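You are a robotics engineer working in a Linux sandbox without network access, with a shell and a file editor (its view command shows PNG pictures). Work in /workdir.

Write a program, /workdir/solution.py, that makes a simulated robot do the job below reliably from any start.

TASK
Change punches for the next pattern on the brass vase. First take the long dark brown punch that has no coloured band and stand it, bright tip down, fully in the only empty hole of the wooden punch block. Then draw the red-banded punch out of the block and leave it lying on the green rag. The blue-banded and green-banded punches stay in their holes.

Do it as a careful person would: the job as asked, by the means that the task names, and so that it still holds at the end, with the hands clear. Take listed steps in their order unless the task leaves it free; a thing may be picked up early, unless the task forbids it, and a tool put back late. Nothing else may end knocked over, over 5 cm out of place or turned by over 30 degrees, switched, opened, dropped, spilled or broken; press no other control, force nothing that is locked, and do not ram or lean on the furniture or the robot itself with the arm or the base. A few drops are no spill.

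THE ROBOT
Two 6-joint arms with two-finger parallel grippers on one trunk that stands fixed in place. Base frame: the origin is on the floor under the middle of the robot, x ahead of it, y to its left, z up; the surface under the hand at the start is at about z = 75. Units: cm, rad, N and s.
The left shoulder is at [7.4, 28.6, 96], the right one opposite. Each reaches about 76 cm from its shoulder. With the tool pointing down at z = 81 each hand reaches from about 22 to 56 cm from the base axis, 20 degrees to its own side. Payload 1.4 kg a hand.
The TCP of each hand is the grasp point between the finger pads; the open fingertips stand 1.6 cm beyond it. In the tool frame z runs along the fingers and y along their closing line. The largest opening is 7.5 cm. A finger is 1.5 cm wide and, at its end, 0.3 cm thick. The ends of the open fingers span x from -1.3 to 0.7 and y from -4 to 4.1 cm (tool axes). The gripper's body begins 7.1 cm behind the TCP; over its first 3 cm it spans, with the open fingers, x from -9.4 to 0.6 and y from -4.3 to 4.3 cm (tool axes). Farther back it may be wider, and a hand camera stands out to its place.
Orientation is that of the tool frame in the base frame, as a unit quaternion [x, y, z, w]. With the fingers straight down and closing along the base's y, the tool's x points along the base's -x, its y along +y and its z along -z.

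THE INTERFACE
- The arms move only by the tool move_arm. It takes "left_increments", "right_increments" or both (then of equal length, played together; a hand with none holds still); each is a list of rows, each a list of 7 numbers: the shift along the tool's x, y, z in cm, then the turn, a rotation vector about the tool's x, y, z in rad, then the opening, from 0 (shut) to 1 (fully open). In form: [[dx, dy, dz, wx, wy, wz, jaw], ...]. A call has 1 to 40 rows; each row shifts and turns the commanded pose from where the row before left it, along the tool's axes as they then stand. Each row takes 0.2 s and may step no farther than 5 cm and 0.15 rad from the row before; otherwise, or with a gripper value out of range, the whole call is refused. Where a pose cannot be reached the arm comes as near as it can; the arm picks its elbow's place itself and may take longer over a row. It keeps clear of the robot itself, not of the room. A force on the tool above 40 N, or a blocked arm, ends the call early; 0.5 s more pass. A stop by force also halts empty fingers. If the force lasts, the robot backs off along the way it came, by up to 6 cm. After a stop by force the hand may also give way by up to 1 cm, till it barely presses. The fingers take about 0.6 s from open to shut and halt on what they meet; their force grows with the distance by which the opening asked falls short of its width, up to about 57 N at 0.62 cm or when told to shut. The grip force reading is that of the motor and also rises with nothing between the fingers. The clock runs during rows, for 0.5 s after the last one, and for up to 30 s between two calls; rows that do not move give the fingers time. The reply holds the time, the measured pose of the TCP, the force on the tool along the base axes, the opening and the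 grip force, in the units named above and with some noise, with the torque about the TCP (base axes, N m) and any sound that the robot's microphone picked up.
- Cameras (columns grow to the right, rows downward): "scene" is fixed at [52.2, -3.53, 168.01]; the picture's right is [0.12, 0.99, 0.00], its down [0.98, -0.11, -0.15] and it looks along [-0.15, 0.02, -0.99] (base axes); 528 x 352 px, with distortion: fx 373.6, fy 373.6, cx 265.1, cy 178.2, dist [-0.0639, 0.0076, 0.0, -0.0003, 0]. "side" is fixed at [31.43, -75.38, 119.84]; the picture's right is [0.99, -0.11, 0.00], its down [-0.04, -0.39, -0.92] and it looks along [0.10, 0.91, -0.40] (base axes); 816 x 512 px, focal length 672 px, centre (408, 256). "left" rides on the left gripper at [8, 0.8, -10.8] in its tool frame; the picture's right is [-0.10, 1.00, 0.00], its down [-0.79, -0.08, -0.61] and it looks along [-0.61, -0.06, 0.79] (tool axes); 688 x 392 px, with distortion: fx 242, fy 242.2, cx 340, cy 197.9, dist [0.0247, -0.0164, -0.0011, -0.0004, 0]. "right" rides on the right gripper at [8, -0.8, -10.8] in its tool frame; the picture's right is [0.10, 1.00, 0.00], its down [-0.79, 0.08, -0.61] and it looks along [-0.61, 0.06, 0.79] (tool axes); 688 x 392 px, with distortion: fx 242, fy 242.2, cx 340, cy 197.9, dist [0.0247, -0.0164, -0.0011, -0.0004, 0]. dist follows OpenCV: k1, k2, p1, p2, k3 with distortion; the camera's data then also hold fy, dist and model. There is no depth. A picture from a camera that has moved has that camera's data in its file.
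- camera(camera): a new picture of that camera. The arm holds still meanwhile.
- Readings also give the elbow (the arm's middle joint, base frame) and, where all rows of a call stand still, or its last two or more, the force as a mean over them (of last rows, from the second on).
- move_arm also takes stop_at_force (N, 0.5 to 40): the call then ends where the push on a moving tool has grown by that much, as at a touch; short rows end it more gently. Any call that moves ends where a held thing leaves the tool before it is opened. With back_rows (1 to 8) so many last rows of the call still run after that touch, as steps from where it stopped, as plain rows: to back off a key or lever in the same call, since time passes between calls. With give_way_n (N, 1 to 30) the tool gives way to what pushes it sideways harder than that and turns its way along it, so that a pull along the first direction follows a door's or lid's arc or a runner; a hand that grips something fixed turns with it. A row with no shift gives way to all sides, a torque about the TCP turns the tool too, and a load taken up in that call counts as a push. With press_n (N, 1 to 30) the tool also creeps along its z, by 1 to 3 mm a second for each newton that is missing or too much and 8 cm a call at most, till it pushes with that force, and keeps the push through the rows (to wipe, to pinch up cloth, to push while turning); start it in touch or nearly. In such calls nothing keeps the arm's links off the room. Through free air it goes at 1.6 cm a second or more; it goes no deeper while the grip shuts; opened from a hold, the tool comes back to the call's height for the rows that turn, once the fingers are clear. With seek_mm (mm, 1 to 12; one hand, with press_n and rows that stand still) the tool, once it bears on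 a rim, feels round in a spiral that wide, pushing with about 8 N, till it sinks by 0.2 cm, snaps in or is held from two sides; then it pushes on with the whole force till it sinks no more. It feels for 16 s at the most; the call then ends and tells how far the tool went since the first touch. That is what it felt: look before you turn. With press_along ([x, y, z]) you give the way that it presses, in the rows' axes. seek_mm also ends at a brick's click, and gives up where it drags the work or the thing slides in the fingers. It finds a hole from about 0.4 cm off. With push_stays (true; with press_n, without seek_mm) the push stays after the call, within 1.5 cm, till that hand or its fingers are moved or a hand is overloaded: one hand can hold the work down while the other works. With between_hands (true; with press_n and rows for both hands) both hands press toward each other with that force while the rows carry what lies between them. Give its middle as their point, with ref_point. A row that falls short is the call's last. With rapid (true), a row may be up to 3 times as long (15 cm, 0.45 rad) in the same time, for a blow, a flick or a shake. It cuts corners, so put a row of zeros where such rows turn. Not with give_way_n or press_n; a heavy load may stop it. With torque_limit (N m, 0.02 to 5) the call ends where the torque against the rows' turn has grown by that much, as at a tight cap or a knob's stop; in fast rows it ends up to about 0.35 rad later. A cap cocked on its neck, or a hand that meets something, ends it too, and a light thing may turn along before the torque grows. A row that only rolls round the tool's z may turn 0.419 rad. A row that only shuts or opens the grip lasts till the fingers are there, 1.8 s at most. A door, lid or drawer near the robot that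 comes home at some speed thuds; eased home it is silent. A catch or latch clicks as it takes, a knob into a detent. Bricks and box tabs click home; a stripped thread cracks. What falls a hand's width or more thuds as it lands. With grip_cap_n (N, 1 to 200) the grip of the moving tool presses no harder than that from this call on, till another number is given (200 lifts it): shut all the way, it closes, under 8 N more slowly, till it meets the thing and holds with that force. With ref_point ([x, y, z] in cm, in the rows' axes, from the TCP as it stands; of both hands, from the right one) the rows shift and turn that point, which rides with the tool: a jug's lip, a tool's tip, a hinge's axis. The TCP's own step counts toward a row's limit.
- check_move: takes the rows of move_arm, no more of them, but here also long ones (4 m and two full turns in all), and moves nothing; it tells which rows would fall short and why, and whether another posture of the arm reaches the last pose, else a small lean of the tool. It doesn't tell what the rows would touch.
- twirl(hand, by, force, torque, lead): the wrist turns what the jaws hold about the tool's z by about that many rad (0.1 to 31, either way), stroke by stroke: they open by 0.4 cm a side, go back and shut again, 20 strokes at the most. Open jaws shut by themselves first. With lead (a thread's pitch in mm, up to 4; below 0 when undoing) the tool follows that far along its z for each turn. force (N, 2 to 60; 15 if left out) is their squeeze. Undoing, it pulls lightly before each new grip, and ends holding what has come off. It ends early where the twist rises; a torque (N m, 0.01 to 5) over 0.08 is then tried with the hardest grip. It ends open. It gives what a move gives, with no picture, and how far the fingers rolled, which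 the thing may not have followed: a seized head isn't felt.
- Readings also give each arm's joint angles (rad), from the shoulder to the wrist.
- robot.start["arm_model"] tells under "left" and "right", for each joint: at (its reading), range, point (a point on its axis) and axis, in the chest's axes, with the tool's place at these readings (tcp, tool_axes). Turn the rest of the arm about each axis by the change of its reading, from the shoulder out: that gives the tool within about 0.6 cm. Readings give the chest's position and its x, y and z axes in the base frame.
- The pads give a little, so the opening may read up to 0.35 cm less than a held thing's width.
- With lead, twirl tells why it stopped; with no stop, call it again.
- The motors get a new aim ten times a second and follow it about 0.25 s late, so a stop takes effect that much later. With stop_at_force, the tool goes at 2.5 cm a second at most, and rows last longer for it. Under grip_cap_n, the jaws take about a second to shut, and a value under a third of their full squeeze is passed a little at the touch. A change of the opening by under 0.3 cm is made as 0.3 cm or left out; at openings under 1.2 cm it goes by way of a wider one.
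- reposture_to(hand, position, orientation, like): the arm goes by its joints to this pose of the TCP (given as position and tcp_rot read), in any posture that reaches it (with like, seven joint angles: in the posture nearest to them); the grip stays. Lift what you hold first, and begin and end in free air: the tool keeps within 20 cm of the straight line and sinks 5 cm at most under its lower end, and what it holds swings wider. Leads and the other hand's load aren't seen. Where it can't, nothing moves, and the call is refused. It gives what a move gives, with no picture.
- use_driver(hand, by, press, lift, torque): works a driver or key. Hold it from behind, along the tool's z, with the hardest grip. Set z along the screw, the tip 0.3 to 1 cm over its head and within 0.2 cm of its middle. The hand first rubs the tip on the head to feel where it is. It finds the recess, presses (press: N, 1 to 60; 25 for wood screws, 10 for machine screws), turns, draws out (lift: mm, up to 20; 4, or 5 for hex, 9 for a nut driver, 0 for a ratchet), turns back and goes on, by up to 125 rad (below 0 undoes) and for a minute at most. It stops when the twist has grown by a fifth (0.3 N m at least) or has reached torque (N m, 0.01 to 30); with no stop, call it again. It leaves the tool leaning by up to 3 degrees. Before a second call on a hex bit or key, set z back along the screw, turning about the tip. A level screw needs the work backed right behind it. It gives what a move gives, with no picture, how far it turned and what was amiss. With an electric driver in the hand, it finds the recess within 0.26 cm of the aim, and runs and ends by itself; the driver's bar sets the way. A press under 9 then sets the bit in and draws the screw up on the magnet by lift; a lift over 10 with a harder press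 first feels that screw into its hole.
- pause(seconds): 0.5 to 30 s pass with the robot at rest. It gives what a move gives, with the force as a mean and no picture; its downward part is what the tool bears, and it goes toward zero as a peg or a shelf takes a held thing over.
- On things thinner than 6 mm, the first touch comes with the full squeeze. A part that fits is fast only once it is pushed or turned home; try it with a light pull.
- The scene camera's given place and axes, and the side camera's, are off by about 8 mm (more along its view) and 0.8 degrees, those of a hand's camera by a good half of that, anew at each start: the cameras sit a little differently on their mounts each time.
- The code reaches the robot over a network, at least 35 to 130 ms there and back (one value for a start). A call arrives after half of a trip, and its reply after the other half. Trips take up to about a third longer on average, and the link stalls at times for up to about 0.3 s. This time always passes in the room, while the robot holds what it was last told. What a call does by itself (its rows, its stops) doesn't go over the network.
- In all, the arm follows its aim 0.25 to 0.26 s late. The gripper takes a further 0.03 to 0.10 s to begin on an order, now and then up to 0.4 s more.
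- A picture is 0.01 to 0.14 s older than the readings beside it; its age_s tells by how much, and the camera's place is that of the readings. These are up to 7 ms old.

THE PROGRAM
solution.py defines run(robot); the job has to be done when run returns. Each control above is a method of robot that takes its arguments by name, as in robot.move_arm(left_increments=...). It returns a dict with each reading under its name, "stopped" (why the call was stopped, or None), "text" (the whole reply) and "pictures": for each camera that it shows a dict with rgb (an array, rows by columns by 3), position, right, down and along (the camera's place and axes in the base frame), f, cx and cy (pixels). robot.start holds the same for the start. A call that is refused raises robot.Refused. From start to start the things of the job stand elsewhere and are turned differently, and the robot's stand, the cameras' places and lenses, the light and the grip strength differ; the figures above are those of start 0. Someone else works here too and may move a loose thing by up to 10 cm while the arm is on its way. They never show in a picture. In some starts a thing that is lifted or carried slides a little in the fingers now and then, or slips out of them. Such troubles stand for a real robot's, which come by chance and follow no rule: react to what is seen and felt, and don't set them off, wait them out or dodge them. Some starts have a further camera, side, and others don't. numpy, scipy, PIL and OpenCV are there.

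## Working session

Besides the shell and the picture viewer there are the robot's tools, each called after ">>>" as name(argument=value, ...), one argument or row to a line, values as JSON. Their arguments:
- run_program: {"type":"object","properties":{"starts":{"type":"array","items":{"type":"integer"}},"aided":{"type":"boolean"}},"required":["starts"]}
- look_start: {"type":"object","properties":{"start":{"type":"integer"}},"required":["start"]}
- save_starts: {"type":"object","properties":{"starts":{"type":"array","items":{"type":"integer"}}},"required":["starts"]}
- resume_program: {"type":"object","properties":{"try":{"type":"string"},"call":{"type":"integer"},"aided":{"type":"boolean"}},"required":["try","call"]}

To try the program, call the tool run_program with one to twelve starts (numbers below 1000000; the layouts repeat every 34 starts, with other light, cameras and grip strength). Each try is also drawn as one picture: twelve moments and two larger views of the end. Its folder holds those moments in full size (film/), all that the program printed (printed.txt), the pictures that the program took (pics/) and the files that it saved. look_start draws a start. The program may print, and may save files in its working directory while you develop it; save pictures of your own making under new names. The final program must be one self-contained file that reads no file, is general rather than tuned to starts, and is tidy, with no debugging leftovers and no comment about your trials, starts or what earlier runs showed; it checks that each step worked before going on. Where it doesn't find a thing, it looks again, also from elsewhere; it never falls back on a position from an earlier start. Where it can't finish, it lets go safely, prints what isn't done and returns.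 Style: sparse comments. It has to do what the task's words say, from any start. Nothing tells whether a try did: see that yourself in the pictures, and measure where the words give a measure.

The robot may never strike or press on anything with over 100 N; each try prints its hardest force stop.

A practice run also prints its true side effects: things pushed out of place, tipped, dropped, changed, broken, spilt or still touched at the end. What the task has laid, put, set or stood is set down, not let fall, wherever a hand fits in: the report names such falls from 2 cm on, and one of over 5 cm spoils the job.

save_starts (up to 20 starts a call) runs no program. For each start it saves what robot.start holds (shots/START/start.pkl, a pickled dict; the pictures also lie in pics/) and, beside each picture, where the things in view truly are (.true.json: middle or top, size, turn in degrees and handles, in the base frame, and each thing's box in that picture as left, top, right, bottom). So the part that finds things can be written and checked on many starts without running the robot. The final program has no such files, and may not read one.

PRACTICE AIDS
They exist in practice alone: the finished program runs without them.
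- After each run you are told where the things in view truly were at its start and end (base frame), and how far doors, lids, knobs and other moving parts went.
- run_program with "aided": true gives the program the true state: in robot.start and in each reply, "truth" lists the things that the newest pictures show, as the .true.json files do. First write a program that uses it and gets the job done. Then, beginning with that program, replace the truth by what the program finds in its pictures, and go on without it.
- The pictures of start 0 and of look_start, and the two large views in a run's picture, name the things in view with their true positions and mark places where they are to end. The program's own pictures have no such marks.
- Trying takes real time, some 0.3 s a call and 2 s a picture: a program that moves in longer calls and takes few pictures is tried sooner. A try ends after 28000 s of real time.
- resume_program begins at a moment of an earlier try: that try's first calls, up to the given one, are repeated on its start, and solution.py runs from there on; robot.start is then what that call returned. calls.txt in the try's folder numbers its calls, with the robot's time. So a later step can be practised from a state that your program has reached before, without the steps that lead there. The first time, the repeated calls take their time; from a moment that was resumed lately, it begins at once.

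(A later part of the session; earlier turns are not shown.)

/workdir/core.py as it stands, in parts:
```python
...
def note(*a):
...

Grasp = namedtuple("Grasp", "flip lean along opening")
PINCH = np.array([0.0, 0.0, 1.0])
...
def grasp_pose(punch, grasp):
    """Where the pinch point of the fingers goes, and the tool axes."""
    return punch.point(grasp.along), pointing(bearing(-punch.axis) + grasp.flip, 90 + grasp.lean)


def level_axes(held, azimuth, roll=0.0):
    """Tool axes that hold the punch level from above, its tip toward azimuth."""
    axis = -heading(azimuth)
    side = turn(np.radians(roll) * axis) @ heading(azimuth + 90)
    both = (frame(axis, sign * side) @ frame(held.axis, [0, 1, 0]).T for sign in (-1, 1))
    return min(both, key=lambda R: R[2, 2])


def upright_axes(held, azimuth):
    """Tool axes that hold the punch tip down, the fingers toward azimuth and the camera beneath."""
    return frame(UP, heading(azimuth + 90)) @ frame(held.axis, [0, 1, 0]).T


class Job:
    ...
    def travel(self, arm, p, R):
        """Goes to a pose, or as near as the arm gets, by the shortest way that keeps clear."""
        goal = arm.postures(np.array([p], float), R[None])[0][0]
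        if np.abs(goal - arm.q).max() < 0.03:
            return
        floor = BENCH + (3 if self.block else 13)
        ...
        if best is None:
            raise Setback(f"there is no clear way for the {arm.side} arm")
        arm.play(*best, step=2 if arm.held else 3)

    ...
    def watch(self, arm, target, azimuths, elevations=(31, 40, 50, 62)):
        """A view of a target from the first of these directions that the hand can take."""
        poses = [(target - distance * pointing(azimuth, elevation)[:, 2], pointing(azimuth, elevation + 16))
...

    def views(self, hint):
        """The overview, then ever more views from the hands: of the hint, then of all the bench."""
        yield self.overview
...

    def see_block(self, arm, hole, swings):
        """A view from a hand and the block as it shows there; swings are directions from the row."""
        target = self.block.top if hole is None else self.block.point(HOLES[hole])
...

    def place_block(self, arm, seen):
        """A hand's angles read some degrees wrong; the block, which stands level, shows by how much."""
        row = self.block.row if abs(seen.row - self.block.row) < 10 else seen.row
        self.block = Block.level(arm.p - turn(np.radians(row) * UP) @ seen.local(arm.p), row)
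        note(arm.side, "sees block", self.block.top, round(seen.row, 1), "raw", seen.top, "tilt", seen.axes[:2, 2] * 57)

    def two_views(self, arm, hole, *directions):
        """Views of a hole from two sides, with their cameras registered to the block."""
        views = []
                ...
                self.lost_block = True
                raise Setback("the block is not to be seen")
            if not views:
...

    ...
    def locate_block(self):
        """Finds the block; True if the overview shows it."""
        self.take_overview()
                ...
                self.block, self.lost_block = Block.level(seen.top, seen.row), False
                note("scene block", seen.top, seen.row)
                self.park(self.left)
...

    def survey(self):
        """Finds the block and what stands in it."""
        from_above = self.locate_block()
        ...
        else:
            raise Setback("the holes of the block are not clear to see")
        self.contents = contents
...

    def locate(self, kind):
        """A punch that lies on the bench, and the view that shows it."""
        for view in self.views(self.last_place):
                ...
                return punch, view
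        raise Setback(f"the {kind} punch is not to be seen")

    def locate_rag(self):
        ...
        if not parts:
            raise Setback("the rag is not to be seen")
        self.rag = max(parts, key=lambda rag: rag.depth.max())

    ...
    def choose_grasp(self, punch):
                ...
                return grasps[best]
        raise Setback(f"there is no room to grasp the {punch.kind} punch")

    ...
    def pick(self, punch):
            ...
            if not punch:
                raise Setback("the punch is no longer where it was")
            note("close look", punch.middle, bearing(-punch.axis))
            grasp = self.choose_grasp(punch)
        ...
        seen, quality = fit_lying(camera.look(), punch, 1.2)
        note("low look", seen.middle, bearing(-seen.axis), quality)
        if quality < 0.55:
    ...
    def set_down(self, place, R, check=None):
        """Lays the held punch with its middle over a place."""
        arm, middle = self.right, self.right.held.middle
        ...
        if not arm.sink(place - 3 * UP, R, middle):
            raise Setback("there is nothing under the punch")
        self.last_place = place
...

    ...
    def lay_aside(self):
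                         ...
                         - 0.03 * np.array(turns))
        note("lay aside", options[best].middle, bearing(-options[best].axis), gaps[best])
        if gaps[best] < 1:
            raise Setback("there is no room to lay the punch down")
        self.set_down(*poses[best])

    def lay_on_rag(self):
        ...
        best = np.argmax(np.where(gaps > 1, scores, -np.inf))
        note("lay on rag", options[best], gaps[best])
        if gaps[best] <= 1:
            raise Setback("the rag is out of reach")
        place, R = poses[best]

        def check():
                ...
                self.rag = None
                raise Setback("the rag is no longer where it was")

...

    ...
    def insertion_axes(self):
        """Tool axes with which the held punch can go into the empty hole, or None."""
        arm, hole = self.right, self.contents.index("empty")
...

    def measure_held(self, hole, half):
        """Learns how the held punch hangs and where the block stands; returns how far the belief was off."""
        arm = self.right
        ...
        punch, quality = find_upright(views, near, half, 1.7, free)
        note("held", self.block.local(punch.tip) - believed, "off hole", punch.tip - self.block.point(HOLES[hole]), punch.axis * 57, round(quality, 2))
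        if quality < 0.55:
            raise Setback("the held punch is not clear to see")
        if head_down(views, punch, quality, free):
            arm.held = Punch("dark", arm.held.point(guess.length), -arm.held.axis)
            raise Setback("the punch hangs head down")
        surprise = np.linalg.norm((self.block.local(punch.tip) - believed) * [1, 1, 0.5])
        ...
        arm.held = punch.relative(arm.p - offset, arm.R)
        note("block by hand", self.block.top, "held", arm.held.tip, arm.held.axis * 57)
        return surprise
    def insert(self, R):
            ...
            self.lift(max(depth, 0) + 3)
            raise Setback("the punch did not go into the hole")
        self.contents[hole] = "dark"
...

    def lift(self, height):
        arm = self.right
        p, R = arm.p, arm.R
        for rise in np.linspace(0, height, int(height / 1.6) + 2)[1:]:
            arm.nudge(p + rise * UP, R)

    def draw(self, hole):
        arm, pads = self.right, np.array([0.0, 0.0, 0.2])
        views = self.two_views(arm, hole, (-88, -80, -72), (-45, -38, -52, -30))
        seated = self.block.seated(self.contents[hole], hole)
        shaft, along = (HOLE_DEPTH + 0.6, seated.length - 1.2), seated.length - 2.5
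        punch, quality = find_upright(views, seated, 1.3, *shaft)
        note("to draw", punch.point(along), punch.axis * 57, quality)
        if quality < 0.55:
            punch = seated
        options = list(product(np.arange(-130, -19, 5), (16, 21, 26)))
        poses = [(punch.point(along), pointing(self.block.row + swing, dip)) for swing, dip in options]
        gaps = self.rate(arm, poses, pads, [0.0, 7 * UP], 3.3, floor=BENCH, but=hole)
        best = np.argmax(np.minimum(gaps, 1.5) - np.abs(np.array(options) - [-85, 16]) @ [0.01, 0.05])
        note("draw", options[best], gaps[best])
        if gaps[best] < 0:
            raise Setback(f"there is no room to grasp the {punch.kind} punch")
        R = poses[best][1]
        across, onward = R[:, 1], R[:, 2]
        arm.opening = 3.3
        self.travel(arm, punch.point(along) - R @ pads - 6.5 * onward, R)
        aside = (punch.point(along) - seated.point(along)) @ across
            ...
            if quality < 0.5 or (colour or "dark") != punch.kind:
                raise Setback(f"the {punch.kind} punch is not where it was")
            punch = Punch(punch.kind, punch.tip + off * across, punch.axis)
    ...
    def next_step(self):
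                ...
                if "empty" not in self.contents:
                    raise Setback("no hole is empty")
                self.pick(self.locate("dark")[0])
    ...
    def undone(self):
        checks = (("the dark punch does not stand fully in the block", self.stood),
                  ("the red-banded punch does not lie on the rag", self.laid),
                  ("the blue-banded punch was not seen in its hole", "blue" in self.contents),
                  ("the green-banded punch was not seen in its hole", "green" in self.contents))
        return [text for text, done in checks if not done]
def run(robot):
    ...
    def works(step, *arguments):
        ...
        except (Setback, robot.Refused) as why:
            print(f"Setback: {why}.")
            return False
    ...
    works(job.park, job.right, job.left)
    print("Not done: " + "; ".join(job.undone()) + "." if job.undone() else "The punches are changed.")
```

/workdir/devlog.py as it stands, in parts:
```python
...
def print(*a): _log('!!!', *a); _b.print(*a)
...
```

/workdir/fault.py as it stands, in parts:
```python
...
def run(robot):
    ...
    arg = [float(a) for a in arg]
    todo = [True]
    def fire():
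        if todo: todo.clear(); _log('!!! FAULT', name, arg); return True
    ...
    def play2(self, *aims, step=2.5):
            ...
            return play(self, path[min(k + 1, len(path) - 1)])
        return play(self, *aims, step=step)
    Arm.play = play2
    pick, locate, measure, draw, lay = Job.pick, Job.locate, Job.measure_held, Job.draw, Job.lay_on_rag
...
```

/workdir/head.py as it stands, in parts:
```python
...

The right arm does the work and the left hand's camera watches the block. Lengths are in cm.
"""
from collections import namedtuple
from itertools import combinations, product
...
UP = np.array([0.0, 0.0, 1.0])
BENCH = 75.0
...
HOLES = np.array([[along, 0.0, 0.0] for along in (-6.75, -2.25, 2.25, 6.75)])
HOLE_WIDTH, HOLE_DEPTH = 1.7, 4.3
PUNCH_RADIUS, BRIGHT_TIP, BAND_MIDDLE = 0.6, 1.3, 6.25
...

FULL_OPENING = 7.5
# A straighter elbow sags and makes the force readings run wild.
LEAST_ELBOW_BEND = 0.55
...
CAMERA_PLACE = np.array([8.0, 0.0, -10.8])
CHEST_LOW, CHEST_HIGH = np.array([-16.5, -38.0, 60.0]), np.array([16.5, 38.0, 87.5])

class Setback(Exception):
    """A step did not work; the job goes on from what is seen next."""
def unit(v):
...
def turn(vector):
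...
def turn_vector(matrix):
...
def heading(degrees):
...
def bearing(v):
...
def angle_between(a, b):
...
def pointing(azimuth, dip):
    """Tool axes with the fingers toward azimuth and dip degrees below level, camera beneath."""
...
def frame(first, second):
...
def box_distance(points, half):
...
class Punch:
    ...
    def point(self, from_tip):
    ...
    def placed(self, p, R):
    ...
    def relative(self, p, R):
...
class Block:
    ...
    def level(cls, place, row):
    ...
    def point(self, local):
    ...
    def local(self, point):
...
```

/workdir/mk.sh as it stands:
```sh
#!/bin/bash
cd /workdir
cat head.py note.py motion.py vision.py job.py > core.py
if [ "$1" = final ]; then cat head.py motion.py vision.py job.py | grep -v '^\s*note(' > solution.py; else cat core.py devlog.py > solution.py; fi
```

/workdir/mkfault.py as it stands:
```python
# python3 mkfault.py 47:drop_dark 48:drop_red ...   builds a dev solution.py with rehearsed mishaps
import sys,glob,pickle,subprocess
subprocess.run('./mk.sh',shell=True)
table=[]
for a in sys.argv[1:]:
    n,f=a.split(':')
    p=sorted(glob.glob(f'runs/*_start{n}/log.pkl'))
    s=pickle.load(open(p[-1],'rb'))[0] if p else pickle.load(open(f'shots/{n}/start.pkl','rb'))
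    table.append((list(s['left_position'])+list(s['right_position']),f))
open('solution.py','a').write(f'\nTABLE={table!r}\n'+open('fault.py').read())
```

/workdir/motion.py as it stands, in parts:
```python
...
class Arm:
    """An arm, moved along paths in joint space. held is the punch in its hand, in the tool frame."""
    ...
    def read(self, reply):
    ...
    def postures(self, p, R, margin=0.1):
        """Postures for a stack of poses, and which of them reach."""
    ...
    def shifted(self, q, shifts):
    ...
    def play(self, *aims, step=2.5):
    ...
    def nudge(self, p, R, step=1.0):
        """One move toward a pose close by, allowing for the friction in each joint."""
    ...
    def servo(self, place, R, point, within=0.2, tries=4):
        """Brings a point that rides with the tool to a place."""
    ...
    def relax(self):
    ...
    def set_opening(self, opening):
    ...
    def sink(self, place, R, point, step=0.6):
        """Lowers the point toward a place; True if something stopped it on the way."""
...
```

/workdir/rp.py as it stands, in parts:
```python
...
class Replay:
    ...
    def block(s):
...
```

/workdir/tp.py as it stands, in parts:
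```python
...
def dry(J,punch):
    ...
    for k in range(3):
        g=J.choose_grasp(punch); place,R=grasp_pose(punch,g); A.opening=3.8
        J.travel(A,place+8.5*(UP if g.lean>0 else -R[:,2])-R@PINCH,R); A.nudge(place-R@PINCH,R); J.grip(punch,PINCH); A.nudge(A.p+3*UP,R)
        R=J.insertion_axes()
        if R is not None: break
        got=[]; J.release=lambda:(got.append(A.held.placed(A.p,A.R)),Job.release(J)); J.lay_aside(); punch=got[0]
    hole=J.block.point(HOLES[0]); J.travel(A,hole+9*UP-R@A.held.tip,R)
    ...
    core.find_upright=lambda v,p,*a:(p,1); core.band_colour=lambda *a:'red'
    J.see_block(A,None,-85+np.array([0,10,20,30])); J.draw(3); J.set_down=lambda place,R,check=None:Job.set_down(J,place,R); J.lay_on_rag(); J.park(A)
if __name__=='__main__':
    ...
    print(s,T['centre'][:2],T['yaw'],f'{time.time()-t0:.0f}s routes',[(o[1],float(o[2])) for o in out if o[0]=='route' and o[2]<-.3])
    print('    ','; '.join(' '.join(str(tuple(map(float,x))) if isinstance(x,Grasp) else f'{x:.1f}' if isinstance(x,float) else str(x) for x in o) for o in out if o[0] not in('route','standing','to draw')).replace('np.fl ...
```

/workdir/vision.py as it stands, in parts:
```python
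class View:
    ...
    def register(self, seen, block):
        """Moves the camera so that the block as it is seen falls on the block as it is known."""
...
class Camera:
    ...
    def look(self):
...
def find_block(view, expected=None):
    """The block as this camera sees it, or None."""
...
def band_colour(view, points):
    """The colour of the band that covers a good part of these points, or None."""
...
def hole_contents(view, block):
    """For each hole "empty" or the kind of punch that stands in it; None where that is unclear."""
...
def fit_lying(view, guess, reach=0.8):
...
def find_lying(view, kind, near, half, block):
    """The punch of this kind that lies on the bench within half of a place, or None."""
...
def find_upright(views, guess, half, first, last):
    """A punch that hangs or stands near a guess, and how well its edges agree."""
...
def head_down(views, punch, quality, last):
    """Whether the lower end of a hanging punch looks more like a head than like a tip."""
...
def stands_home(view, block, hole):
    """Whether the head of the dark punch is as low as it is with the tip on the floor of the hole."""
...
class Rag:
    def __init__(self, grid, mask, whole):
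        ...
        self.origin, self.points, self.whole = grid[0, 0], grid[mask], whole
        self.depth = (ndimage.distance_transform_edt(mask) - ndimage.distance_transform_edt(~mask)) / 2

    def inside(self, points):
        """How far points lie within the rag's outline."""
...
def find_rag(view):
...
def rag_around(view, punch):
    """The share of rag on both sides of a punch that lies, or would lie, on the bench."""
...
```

```bash
cd /workdir; mkdir -p v2; cp head.py motion.py vision.py job.py v2/; cat > job.py <<'E'


Grasp = namedtuple("Grasp", "flip lean along opening")
PINCH = np.array([0.0, 0.0, 1.0])
# With the tip on the camera's side and the hand leaning, the wrist can bring the punch upright.
STANDING_GRASPS = [Grasp(180, *rest) for rest in product((18, 13, 24), (9.3, 8.4, 10.3, 11.2), (3.8, 2.6))]
PLAIN_GRASPS = [Grasp(*values) for values in product((0, 180), (0, 12, -12, 24, -24),
                                                     (7, 5.5, 8.5, 4.2, 10, 11), (3.8, 2.6))]
RELEASE_OPENING = 2.9
PARKING = {"left": ([26, 42, 100], 20), "right": ([26, -45, 100], -20)}
SEARCH_SPOTS = [(38, -14), (56, -16), (40, 12), (42, -36), (58, 6), (42, 32)]


def grasp_pose(punch, grasp):
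    """Where the pinch point of the fingers goes, and the tool axes."""
    return punch.point(grasp.along), pointing(bearing(-punch.axis) + grasp.flip, 90 + grasp.lean)


def level_axes(held, azimuth, roll=0.0):
    """Tool axes that hold the punch level from above, its tip toward azimuth."""
    axis = -heading(azimuth)
    side = turn(np.radians(roll) * axis) @ heading(azimuth + 90)
    both = (frame(axis, sign * side) @ frame(held.axis, [0, 1, 0]).T for sign in (-1, 1))
    return min(both, key=lambda R: R[2, 2])


def upright_axes(held, azimuth):
    """Tool axes that hold the punch tip down, the fingers toward azimuth and the camera beneath."""
    return frame(UP, heading(azimuth + 90)) @ frame(held.axis, [0, 1, 0]).T


def best_of(scores, allowed):
    return np.argmax(np.where(allowed, scores, -np.inf)) if np.any(allowed) else None


class Job:
    def __init__(self, robot):
        self.left, self.right = Arm(robot, "left"), Arm(robot, "right")
        self.other = {self.left: self.right, self.right: self.left}
        self.cameras = {arm: Camera(robot, arm.side, arm) for arm in self.other}
        self.scene = Camera(robot, "scene")
        self.block = self.rag = self.overview = self.last_place = None
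        self.contents = [None] * len(HOLES)
        self.tried_grasps = Counter()
        self.stood = self.laid = self.lost_block = False

    # Moving without touching anything

    def clearance(self, arm, q, opening, held=None, floor=-np.inf, but=None):
        """The least gap to the known things, for a stack of postures; but is a hole or arm to leave out."""
        balls, other = arm.balls(q, opening, held), self.other[arm]
        centres = balls[..., :3]
        gaps = [centres[..., 2] - floor, box_distance(centres - CHEST_MIDDLE, CHEST_SIZE / 2)]
        things = [] if but is other else [other.balls(other.q[None], other.width, other.held)[0]]
        if self.block:
            gaps.append(self.block.distance(centres))
            things += [self.block.seated(kind, hole).balls(1.0)[4:] for hole, kind in enumerate(self.contents)
                       if kind != "empty" and hole != but]
        if things:
            things = np.vstack(things)
            gaps.append([(cdist(some, things[:, :3]) - things[:, 3]).min(1) for some in centres])
        return (np.min(gaps, 0) - balls[..., 3]).min(1)

    def room(self, arm, poses, point, shifts, opening, **around):
        """The clearance with a point of the tool at each pose, over all shifts; -inf where out of reach."""
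        places, R = (np.array(column) for column in zip(*poses))
        gaps = np.full(len(R), np.inf)
        for shift in shifts:
            live = np.isfinite(gaps) | (gaps > 0)
            if live.any():
                q, reached = arm.postures((places + shift - R @ point)[live], R[live])
                least = np.minimum(gaps[live], self.clearance(arm, q, opening, **around))
                gaps[live] = np.where(reached, least, -np.inf)
        return gaps

    def travel(self, arm, p, R):
        """Goes to a pose, or as near as the arm gets, by the shortest way that keeps clear."""
        goal = arm.postures(np.array([p], float), R[None])[0][0]
        if np.abs(goal - arm.q).max() < 0.03:
            return
        floor = BENCH + (3 if self.block else 13)
        lifts, detours = np.outer([4, 9, 15], UP), np.array([[0, 0, 8], [-8, 0, 8], [-8, 0, 0]])
        ups, downs = ([[]] + [[q] for q in arm.shifted(end, lifts)] for end in (arm.q, goal))
        routes = [up + down + [goal] for up, down in product(ups, downs)]
        for up, down in zip(ups[1:], downs[1:]):
            routes += [up + [via] + down + [goal] for via in arm.shifted((up[0] + down[0]) / 2, detours)]
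        ways = [(route, arm.path(arm.q, route, 2)) for route in routes]
        best, best_spare = None, -1.5
        for route, path in sorted(ways, key=lambda way: len(way[1])):
            gaps = self.clearance(arm, path, max(arm.opening, arm.width), arm.held, floor)
            gone = 0.4 * np.arange(len(path))
            spare = (gaps - np.minimum(3, np.minimum(gaps[0] + gone, gaps[-1] + gone[::-1]))).min()
            if spare > best_spare:
                best, best_spare = route, spare
            if spare > -0.3:
                break
        note("route", best and len(best), round(best_spare, 2))
        if best is None:
            raise Setback(f"there is no clear way for the {arm.side} arm")
        arm.play(*best, step=2 if arm.held else 3)

    def park(self, *arms):
        for arm in arms:
            place, azimuth = PARKING[arm.side]
            self.travel(arm, place, pointing(azimuth, 80))

    # Looking

    def watch(self, arm, target, azimuths, elevations=(31, 40, 50, 62)):
        """A view of a target from the first of these directions that the hand can take."""
        poses = [(target - distance * pointing(azimuth, elevation)[:, 2], pointing(azimuth, elevation + 16))
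                 for azimuth, elevation, distance in product(azimuths, elevations, (27, 30, 33, 37))]
        if not arm.held:
            arm.opening = 5.5
        free = self.room(arm, poses, CAMERA_PLACE, [0.0], arm.opening, held=arm.held, floor=BENCH + 5) > 2.5
        if not free.any():
            return None
        place, R = poses[np.argmax(free)]
        self.travel(arm, place - R @ CAMERA_PLACE, R)
        return self.cameras[arm].look()

    def views(self, hint):
        """The overview, then ever more views from the hands: of the hint, then of all the bench."""
        yield self.overview
        for x, y in ([] if hint is None else [hint[:2]]) + SEARCH_SPOTS:
            arm = self.left if y > 5 else self.right
            self.park(self.other[arm])
            ahead = bearing(np.array([x, y]) - arm.pivots[0, :2])
            view = self.watch(arm, np.array([x, y, BENCH]), ahead + np.array([0, -30, 30]), (60, 70, 50, 40))
            if view:
                yield view

    def see_block(self, arm, hole, swings):
        """A view from a hand and the block as it shows there; swings are directions from the row."""
        target = self.block.top if hole is None else self.block.point(HOLES[hole])
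        view = self.watch(arm, target, self.block.row + np.array(swings))
        return view, view and find_block(view, self.block)

    def place_block(self, arm, seen):
        """A hand's angles read some degrees wrong; the block, which stands level, shows by how much."""
        row = self.block.row if abs(seen.row - self.block.row) < 10 else seen.row
        self.block = Block.level(arm.p - turn(np.radians(row) * UP) @ seen.local(arm.p), row)
        note(arm.side, "sees block", self.block.top, round(seen.row, 1), "raw", seen.top, "tilt", seen.axes[:2, 2] * 57)

    def two_views(self, arm, hole, *directions):
        """Views of a hole from two sides, with their cameras registered to the block."""
        views = []
        for swings in directions:
            view, seen = self.see_block(arm, hole, swings)
            if not seen:
                self.lost_block = True
                raise Setback("the block is not to be seen")
            if not views:
                self.place_block(arm, seen)
            view.register(seen, self.block)
            views.append(view)
        return views

    def take_overview(self):
        self.park(self.right, self.left)
        self.overview = self.scene.look()
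        self.rag = find_rag(self.overview)

    def locate_block(self):
        """Finds the block; True if the overview shows it."""
        self.take_overview()
        for view in self.views(self.block and self.block.top):
            seen = find_block(view, self.block)
            if seen:
                self.block, self.lost_block = Block.level(seen.top, seen.row), False
                note("scene block", seen.top, seen.row)
                self.park(self.left)
                return view is self.overview
        raise Setback("the block is not to be seen")

    def survey(self):
        """Finds the block and what stands in it."""
        from_above = self.locate_block()
        top = self.block.top
        for swing in (-85, -65, -100, -50):
            view, seen = self.see_block(self.right, None, swing + np.array([0, 10, 20, 30]))
            contents = hole_contents(view, seen) if seen else [None]
            if None not in contents:
                break
        else:
            raise Setback("the holes of the block are not clear to see")
        self.contents = contents
        self.place_block(self.right, seen)
        if from_above and np.linalg.norm(self.block.top - top) < 4:
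            self.scene.shift += self.block.top - top
            self.overview.eye += self.block.top - top
            self.rag = find_rag(self.overview)
        self.stood = "dark" in contents and stands_home(view, seen, contents.index("dark"))

    def locate(self, kind):
        """A punch that lies on the bench, and the view that shows it."""
        for view in self.views(self.last_place):
            punch = find_lying(view, kind, np.array([48, -5, BENCH]), 40, self.block)
            if punch:
                note("located", punch.middle, bearing(-punch.axis))
                return punch, view
        raise Setback(f"the {kind} punch is not to be seen")

    def locate_rag(self):
        parts = []
        for view in self.views(self.rag and self.rag.points.mean(0)):
            parts += filter(None, [find_rag(view)])
            if parts and (parts[-1].whole or parts[-1].roomy):
                break
        if not parts:
            raise Setback("the rag is not to be seen")
        self.rag = max(parts, key=lambda rag: rag.depth.max())

    # Picking up and laying down

    def grasp_room(self, arm, punch, grasps):
        gaps = np.zeros(len(grasps))
        for opening in {grasp.opening for grasp in grasps}:
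            these = [i for i, grasp in enumerate(grasps) if grasp.opening == opening]
            poses = [grasp_pose(punch, grasps[i]) for i in these]
            gaps[these] = self.room(arm, poses, PINCH, [0.0, 3 * UP], opening, but=self.other[arm])
        if not self.rag:
            return gaps
        _, _, along, openings = np.array(grasps).T
        return np.minimum(gaps, np.maximum(-self.rag.inside(punch.point(along)) - openings / 2, 0.2))

    def choose_grasp(self, punch):
        """The arm and the grasp for a lying punch; the left arm takes only what the right one cannot."""
        choices = [(self.right, PLAIN_GRASPS, -0.5), (self.left, PLAIN_GRASPS, -0.5)]
        if punch.kind == "dark":
            choices.insert(0, (self.right, STANDING_GRASPS, 1.0))
        for arm, grasps, least in choices:
            failures = np.array([self.tried_grasps[arm, grasp.flip, grasp.lean] for grasp in grasps])
            gaps = np.minimum(self.grasp_room(arm, punch, grasps), 2.5) - 1.6 * failures
            strain = np.abs(np.array(grasps) - grasps[0]) @ [0, 0.03, 0.25, 0.4]
            best = best_of(gaps - strain, gaps > least)
            if best is not None:
                note("grasp", arm.side, grasps[best], round(gaps[best], 2))
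                return arm, grasps[best]
        raise Setback(f"there is no room to grasp the {punch.kind} punch")

    def hover(self, punch):
        """Brings a hand over a lying punch; returns the arm, its grasp and the punch as that hand sees it."""
        arm, grasp = self.choose_grasp(punch)
        for _ in range(4):
            place, R = grasp_pose(punch, grasp)
            self.park(self.other[arm])
            arm.opening = 3.8
            self.travel(arm, place + 8.5 * (UP if grasp.lean > 0 else -R[:, 2]) - R @ PINCH, R)
            punch = find_lying(self.cameras[arm].look(), punch.kind, punch.middle, 12, self.block)
            if not punch:
                raise Setback("the punch is no longer where it was")
            note("close look", punch.middle, bearing(-punch.axis))
            hovering, (arm, grasp) = arm, self.choose_grasp(punch)
            new_place, new_R = grasp_pose(punch, grasp)
            settled = np.linalg.norm(new_place - place) < 3 and np.linalg.norm(turn_vector(new_R @ R.T)) < 0.3
            if settled and arm is hovering:
                return arm, grasp, punch
        self.tried_grasps[arm, grasp.flip, grasp.lean] += 1
        raise Setback("the looks at the punch do not agree")

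    def pick(self, punch):
        self.last_place = punch.middle
        arm, grasp, punch = self.hover(punch)
        self.tried_grasps[arm, grasp.flip, grasp.lean] += 1
        place, R = grasp_pose(punch, grasp)
        arm.opening = grasp.opening
        arm.servo(place + 3 * UP, R, PINCH, 0.4, 2)
        seen, quality = fit_lying(self.cameras[arm].look(), punch, 1.2)
        note("low look", seen.middle, bearing(-seen.axis), quality)
        if quality < 0.55:
            raise Setback("the punch is no longer where it was")
        punch = Punch(punch.kind, np.r_[seen.tip[:2], punch.tip[2]], seen.axis * [1, 1, 0])
        place, R = grasp_pose(punch, grasp)
        arm.servo(place + 2 * UP, R, PINCH, 0.25, 2)
        arm.sink(place - 2 * UP, R, PINCH)
        arm.grip(punch, PINCH)
        self.tried_grasps.clear()
        arm.nudge(arm.p + 3 * UP, R)

    def set_down(self, arm, place, R, on_rag=False):
        """Lays the held punch with its middle over a place."""
        middle = arm.held.middle
        self.park(self.other[arm])
        self.travel(arm, place + 7 * UP - R @ middle, R)
        if on_rag and rag_around(self.cameras[arm].look(), arm.held.placed(place - R @ middle, R)) < 0.45:
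            self.rag = None
            raise Setback("the rag is no longer where it was")
        arm.servo(place + 3 * UP, R, middle, 0.5, 2)
        if not arm.sink(place - 3 * UP, R, middle):
            raise Setback("there is nothing under the punch")
        self.last_place = place
        arm.release()

    def lay_aside(self, arm):
        """Lays the held punch on the bare bench, where the right hand has room to grasp it for standing."""
        held = arm.held
        # Much nearer to the robot than the block stands, the bench may end.
        spots = [np.r_[self.block.top[:2] + offset, BENCH + PUNCH_RADIUS]
                 for offset in product(range(-6, 7, 3), range(-36, -12, 3))]
        options = [Punch(held.kind, spot + heading(azimuth) * held.length / 2, -heading(azimuth))
                   for spot, azimuth in product(spots, (90, 105, 120, 135, 270, 285, 300, 315))]
        poses = [(punch.middle, level_axes(held, bearing(-punch.axis))) for punch in options]
        regrasps = [grasp_pose(punch, STANDING_GRASPS[0]) for punch in options]
        gaps = np.minimum(self.room(arm, poses, held.middle, [0.0, 3 * UP], RELEASE_OPENING, held=held),
                          self.room(self.right, regrasps, PINCH, [0.0, 5 * UP], 3.8, but=self.left))
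        if self.rag:
            gaps = np.minimum(gaps, [-self.rag.inside(punch.balls()[:, :3]).max() for punch in options])
        here = held.placed(arm.p, arm.R).middle
        costs = [0.06 * np.linalg.norm(punch.middle - here)
                 + 0.03 * min(angle_between(punch.axis, heading(azimuth)) for azimuth in (110, 290))
                 for punch in options]
        best = best_of(np.minimum(gaps, 5) - costs, gaps > 1)
        if best is None:
            raise Setback("there is no room to lay the punch down")
        note("lay aside", options[best].middle, bearing(-options[best].axis), gaps[best])
        self.set_down(arm, *poses[best])

    def lay_on_rag(self):
        arm, held = self.right, self.right.held
        if not self.rag:
            self.take_overview()
        if not (self.rag and self.rag.roomy):
            self.locate_rag()
        spots = self.rag.points[::5] * [1, 1, 0] + (BENCH + 1.5) * UP
        along = np.linspace(-0.5, 0.5, 9)[:, None] * held.length
        beds = []
        for azimuth in range(0, 360, 10):
            depths = self.rag.inside(spots[:, None] + along * heading(azimuth)).min(1)
            beds += [(min(depth, 3.0), spot.tolist(), azimuth) for depth, spot in zip(depths, spots)]
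        options = list(product(sorted(beds, reverse=True)[:160], (0, -12, 12, -24, 24, -34, 34)))
        poses = [(np.array(spot), level_axes(held, azimuth, roll)) for (_, spot, azimuth), roll in options]
        gaps = self.room(arm, poses, held.middle, [-UP, 7 * UP], RELEASE_OPENING, held=held, but=self.left)
        scores = [depth - 0.03 * abs(roll) + 0.2 * self.rag.inside(np.array([spot]))[0]
                  for (depth, spot, _), roll in options]
        best = best_of(scores, gaps > 1)
        if best is None:
            raise Setback("the rag is out of reach")
        note("lay on rag", options[best], gaps[best])
        self.set_down(arm, *poses[best], on_rag=True)

    # Standing a punch in the block and drawing one out

    def insertion_axes(self):
        """Tool axes with which the held punch can go into the empty hole, or None."""
        arm, swings = self.right, np.arange(-100, 21, 5)
        floor = self.block.seated("dark", self.contents.index("empty")).tip
        poses = [(floor, upright_axes(arm.held, self.block.row + swing)) for swing in swings]
        gaps = self.room(arm, poses, arm.held.tip, [0.0, 12 * UP], RELEASE_OPENING, floor=BENCH, but=self.left)
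        best = best_of(np.minimum(gaps, 2) - 0.02 * np.abs(swings + 10), gaps > 0.8)
        note("insertion", best is not None and swings[best], round(gaps.max(), 2))
        return poses[best][1] if best is not None and poses[best][1][2, 2] > -0.65 else None

    def measure_held(self, hole, half):
        """Learns how the held punch hangs and where the block stands; returns how far the belief was off."""
        arm = self.right
        guess = arm.held.placed(arm.p, arm.R)
        believed = self.block.local(guess.tip)
        views = self.two_views(self.left, hole, (-143, -150, -135, -157), (-88, -98, -108, -78))
        pinch = arm.p + arm.R @ PINCH
        near = Punch("dark", self.block.point(believed), guess.axis) if half < 2 else guess
        free = (pinch - guess.tip) @ guess.axis - 1.6
        punch, quality = find_upright(views, near, half, 1.7, free)
        note("held", self.block.local(punch.tip) - believed, "off hole", punch.tip - self.block.point(HOLES[hole]), punch.axis * 57, round(quality, 2))
        if quality < 0.55:
            raise Setback("the held punch is not clear to see")
        if head_down(views, punch, quality, free):
            arm.held = Punch("dark", arm.held.point(guess.length), -arm.held.axis)
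            raise Setback("the punch hangs head down")
        surprise = np.linalg.norm((self.block.local(punch.tip) - believed) * [1, 1, 0.5])
        offset = (pinch - punch.point((pinch - punch.tip) @ punch.axis)) * [1, 1, 0]
        self.block = Block(self.block.top + offset, self.block.axes)
        arm.held = punch.relative(arm.p - offset, arm.R)
        note("block by hand", self.block.top, "held", arm.held.tip, arm.held.axis * 57)
        return surprise

    def insert(self, R):
        arm, hole = self.right, self.contents.index("empty")
        self.park(self.left)
        self.travel(arm, self.block.point(HOLES[hole] + 9 * UP) - R @ arm.held.tip, R)
        for attempt in range(5):
            surprise = self.measure_held(hole, 1.8 if attempt else 4)
            mouth, held = self.block.point(HOLES[hole]), arm.held.placed(arm.p, arm.R)
            if np.linalg.norm((held.tip - mouth)[:2]) > 4 or angle_between(held.axis, UP) > 15:
                return
            R = turn(np.cross(held.axis, UP)) @ arm.R
            if not attempt:
                arm.servo(np.r_[mouth[:2], held.tip[2]], R, arm.held.tip, 0.8, 1)
            arm.servo(mouth + 1.2 * UP, R, arm.held.tip, 0.2, 3)
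            if attempt and surprise < 0.45:
                break
        for _ in range(2):
            arm.sink(mouth - (HOLE_DEPTH + 1.5) * UP, R, arm.held.tip)
            depth = (mouth - arm.p - arm.R @ arm.held.tip)[2]
            note("depth", depth)
            if not 1 < depth < HOLE_DEPTH - 0.7:
                break
        if depth < HOLE_DEPTH - 1.5:
            arm.lift(max(depth, 0) + 3)
            raise Setback("the punch did not go into the hole")
        self.contents[hole] = "dark"
        arm.release()

    def draw(self, hole):
        arm, pads, opening = self.right, np.array([0.0, 0.0, 0.2]), 3.3
        views = self.two_views(arm, hole, (-88, -80, -72), (-45, -38, -52, -30))
        seated = self.block.seated(self.contents[hole], hole)
        shaft, along = (HOLE_DEPTH + 0.6, seated.length - 1.2), seated.length - 2.5
        punch, quality = find_upright(views, seated, 1.3, *shaft)
        note("to draw", punch.point(along), punch.axis * 57, quality)
        if quality < 0.55:
            punch = seated
        options = np.array(list(product(range(-130, -19, 5), (16, 21, 26))))
        poses = [(punch.point(along), pointing(self.block.row + swing, dip)) for swing, dip in options]
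        gaps = self.room(arm, poses, pads, [0.0, 7 * UP], opening, floor=BENCH, but=hole)
        best = best_of(np.minimum(gaps, 1.5) - np.abs(options - [-85, 16]) @ [0.01, 0.05], gaps > 0)
        if best is None:
            raise Setback(f"there is no room to grasp the {punch.kind} punch")
        note("draw", options[best], gaps[best])
        R = poses[best][1]
        across, onward = R[:, 1], R[:, 2]
        arm.opening = opening
        self.travel(arm, punch.point(along) - R @ pads - 6.5 * onward, R)
        aside = (punch.point(along) - seated.point(along)) @ across
        for short in (3.0, 0.0):
            view = self.cameras[arm].look()
            seen, quality = find_upright([view], punch, 2.2, *shaft)
            colour = band_colour(view, seen.point(np.linspace(-1.8, 1.8, 30) + BAND_MIDDLE))
            off = (seen.point(along) - punch.point(along)) @ across
            note("standing", round(off, 2), seen.axis * 57, quality, colour)
            if quality < 0.5 or (colour or "dark") != punch.kind:
                raise Setback(f"the {punch.kind} punch is not where it was")
            punch = Punch(punch.kind, punch.tip + off * across, punch.axis)
            arm.servo(punch.point(along) - short * onward, R, pads, 0.25, 2)
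        # The pads will set a leaning punch straight, so they shut over the middle of its hole.
        arm.servo(punch.point(along) - aside * across, R, pads, 0.3, 1)
        arm.grip(punch, pads)
        self.last_place = seated.middle
        arm.lift(HOLE_DEPTH + 2.5)
        self.contents[hole] = "empty"

    # The job

    def next_step(self):
        if self.left.held:
            self.lay_aside(self.left)
        elif not self.right.held:
            self.fetch()
        elif self.right.held.kind == "red":
            self.lay_on_rag()
        else:
            self.stand()

    def fetch(self):
        """Looks how far the job has come and takes the punch that is due."""
        self.survey()
        if "dark" not in self.contents:
            if "empty" not in self.contents:
                raise Setback("no hole is empty")
            self.pick(self.locate("dark")[0])
        elif not self.stood:
            self.draw(self.contents.index("dark"))
        elif "red" in self.contents:
            self.draw(self.contents.index("red"))
        else:
            punch, view = self.locate("red")
            self.laid = rag_around(view, punch) > 0.6
            if not self.laid:
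                self.pick(punch)

    def stand(self):
        if self.lost_block:
            self.locate_block()
        R = self.insertion_axes()
        if R is None:
            self.lay_aside(self.right)
        else:
            self.insert(R)

    def undone(self):
        checks = (("the dark punch does not stand fully in the block", self.stood),
                  ("the red-banded punch does not lie on the rag", self.laid),
                  ("the blue-banded punch was not seen in its hole", "blue" in self.contents),
                  ("the green-banded punch was not seen in its hole", "green" in self.contents))
        return [text for text, done in checks if not done]


def run(robot):
    job = Job(robot)

    def works(step, *arguments):
        try:
            step(*arguments)
        except (Setback, robot.Refused) as why:
            print(f"Setback: {why}.")
            return False
        return True

    setbacks = 0
    for _ in range(40):
        setbacks += not works(job.next_step)
        if job.laid or setbacks > 5:
            break
    for arm in (job.right, job.left):
        if arm.held and not works(job.lay_aside, arm) and arm.held:
            works(arm.lower_and_release)
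        works(job.park, arm)
    undone = job.undone()
    print(f"Not done: {'; '.join(undone)}." if undone else "The punches are changed.")
E
python3 - <<'E'
import re
p='/workdir/'
s=open(p+'job.py').read()
s=s.replace("RELEASE_OPENING = 2.9\n","").replace("live = np.isfinite(gaps) | (gaps > 0)","live = gaps > -np.inf")
open(p+'job.py','w').write(s)
s=open(p+'head.py').read()
s=s.replace("from collections import namedtuple","from collections import Counter, namedtuple")
s=s.replace("FULL_OPENING = 7.5\n","FULL_OPENING, RELEASE_OPENING = 7.5, 2.9\n")
s=s.replace("CHEST_LOW, CHEST_HIGH = np.array([-16.5, -38.0, 60.0]), np.array([16.5, 38.0, 87.5])","CHEST_MIDDLE, CHEST_SIZE = np.array([0.0, 0.0, 73.75]), np.array([33.0, 76.0, 27.5])")
s=s.replace("The right arm does the work and the left hand's camera watches the block. Lengths are in cm.","The right arm does the work. The left hand's camera watches the block, and that hand fetches a punch\nthat lies beyond the right one's reach. Lengths are in cm.")
open(p+'head.py','w').write(s)
s=open(p+'vision.py').read()
s=s.replace("""        self.depth = (ndimage.distance_transform_edt(mask) - ndimage.distance_transform_edt(~mask)) / 2
""","""        self.depth = (ndimage.distance_transform_edt(mask) - ndimage.distance_transform_edt(~mask)) / 2
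        self.roomy = self.depth.max() > 3.5
""")
open(p+'vision.py','w').write(s)
s=open(p+'motion.py').read()
s+='''
    def lift(self, height):
        p, R = self.p, self.R
        for rise in np.linspace(0, height, int(height / 1.6) + 2)[1:]:
            self.nudge(p + rise * UP, R)

    def grip(self, punch, point):
        """Shuts the fingers on a punch that passes through this point between the pads."""
        opening = self.opening
        self.set_opening(0)
        if not 0.85 < self.width < 1.7:
            self.set_opening(opening)
            raise Setback(f"the fingers missed the {punch.kind} punch")
        self.relax()
        axis = unit(punch.axis @ self.R * [1, 0, 1])
        self.held = Punch(punch.kind, point - (self.p + self.R @ point - punch.tip) @ punch.axis * axis, axis)

    def release(self):
        self.held = None
        self.set_opening(RELEASE_OPENING)
        self.nudge(self.p - 6 * self.R[:, 2], self.R)

    def lower_and_release(self):
        if self.sink(np.r_[self.p[:2], BENCH - 2], self.R, np.zeros(3)):
            self.release()
'''
open(p+'motion.py','w').write(s)
E
./mk.sh; python3 -c "import solution"; python3 - <<'E'
s=open('/workdir/tp.py').read()
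s=s.replace("g=J.choose_grasp(punch)","_,g=J.choose_grasp(punch)").replace("J.grip(punch,PINCH)","A.grip(punch,PINCH)")
s=s.replace("J.release=lambda:(got.append(A.held.placed(A.p,A.R)),Job.release(J)); J.lay_aside()","A.release=lambda:(got.append(A.held.placed(A.p,A.R)),Arm.release(A)); J.lay_aside(A)")
s=s.replace("Job.release(J)","Arm.release(A)").replace("J.set_down=lambda place,R,check=None:Job.set_down(J,place,R)","A.release=lambda:Arm.release(A); J.set_down=lambda arm,place,R,on_rag=None:Job.set_down(J,arm,place,R)")
open('/workdir/tp.py','w').write(s)
E
tail -n 12 tp.py; python3 tp.py 13 14 15 | cut -c1-260
```

```text
        A.nudge(hole+h*UP-R@A.held.tip,R); J.two_views(J.left,0,(-143, -150, -135, -157), (-88, -98, -108, -78))
    A.nudge(hole-4.3*UP-R@A.held.tip,R); J.contents[0]='dark'; Arm.release(A); J.park(A,J.left)
    core.find_upright=lambda v,p,*a:(p,1); core.band_colour=lambda *a:'red'
    J.see_block(A,None,-85+np.array([0,10,20,30])); J.draw(3); A.release=lambda:Arm.release(A); J.set_down=lambda arm,place,R,on_rag=None:Job.set_down(J,arm,place,R); J.lay_on_rag(); J.park(A)
if __name__=='__main__':
  for s in map(int,sys.argv[1:]):
    out=[]; core.note=note=lambda *a:out.append(a)
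    J,th=setup(s); T=th['dark chasing punch']; t0=time.time()
    try: dry(J,Punch('dark',np.array(T['centre'])+6.25*heading(T['yaw']),-heading(T['yaw'])))
    except Setback as e: out.append(('FAIL',e))
    print(s,T['centre'][:2],T['yaw'],f'{time.time()-t0:.0f}s routes',[(o[1],float(o[2])) for o in out if o[0]=='route' and o[2]<-.3])
    print('    ','; '.join(' '.join(str(tuple(map(float,x))) if isinstance(x,Grasp) else f'{x:.1f}' if isinstance(x,float) else str(x) for x in o) for o in out if o[0] not in('route','standing','to draw')).replace('np.float64','').replace('np.int64',''))
13 [50.4, -9.1] -62.0 3s routes []
     grasp right (0.0, 0.0, 7.0, 3.8) 2.5; insertion False -inf; lay aside [ 45.  -17.   75.6] 105.0 5.7; grasp right (180.0, 18.0, 9.3, 3.8) 2.5; insertion -10 3.2; wl (-53, 31, 27); wl (2, 31, 33); wl (-53, 31, 27); wl (2, 31, 33); wr (5, 31, 27); wr (2, 31,
14 [48.1, -18.0] 114.0 2s routes [(3, -0.47)]
     grasp right (180.0, 18.0, 9.3, 3.8) 2.5; insertion -10 3.2; wl (-53, 31, 27); wl (2, 31, 33); wl (-53, 31, 27); wl (2, 31, 33); wr (5, 31, 27); wr (10, 31, 27); wr (45, 31, 27); draw [-90  16] 1.3; lay on rag ((3.0, [65.5, -11.5, 76.5], 80), 24) 14.0
15 [50.4, -8.6] 56.0 3s routes [(3, -0.45)]
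     grasp right (0.0, -12.0, 7.0, 3.8) 2.5; insertion False -inf; lay aside [ 50.  -12.   75.6] 105.0 7.4; grasp right (180.0, 18.0, 9.3, 3.8) 2.5; insertion -10 3.2; wl (-53, 31, 27); wl (2, 31, 33); wl (-53, 31, 27); wl (2, 31, 33); wr (5, 31, 27); wr (10, 
```

```bash
cd /workdir; python3 - <<'E'
s=open('job.py').read()
s=s.replace("""        gaps = np.minimum(self.room(arm, poses, held.middle, [0.0, 3 * UP], RELEASE_OPENING, held=held),
                          self.room(self.right, regrasps, PINCH, [0.0, 5 * UP], 3.8, but=self.left))
""","""        gaps = self.room(arm, poses, held.middle, [0.0, 3 * UP], RELEASE_OPENING, held=held, but=self.other[arm])
        gaps = np.minimum(gaps, self.room(self.right, regrasps, PINCH, [0.0, 5 * UP], 3.8, but=self.left))
""")
open('job.py','w').write(s)
s=open('fault.py').read()
s=s.replace("        return play(self, *aims, step=step)\n","""        if name == 'drop_draw' and 'lift' in st and 'draw' in st:
            count.append(1)
            if len(count) > arg[0] and fire():
                self.robot.move_arm(right_increments=[[0, 0, 0, 0, 0, 0, 0.4]] * 3)
                self.robot.move_arm(right_increments=[[0, 0, 0, 0, 0, 0, 0]])
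        return play(self, *aims, step=step)
""").replace("    todo = [True]\n","    todo, count = [True], []\n")
open('fault.py','w').write(s)
E
python3 mkfault.py 49:drop_red,0.3 48:drop_dark,0.95 50:drop_red,0.1 53:drop_red,0.6 47:drop_draw,2 52:drop_draw,4 51:drop_dark,0.8 46:block_moved_draw,-4,7,10 && python3 -c "import solution"
```

```text
(no output)
```

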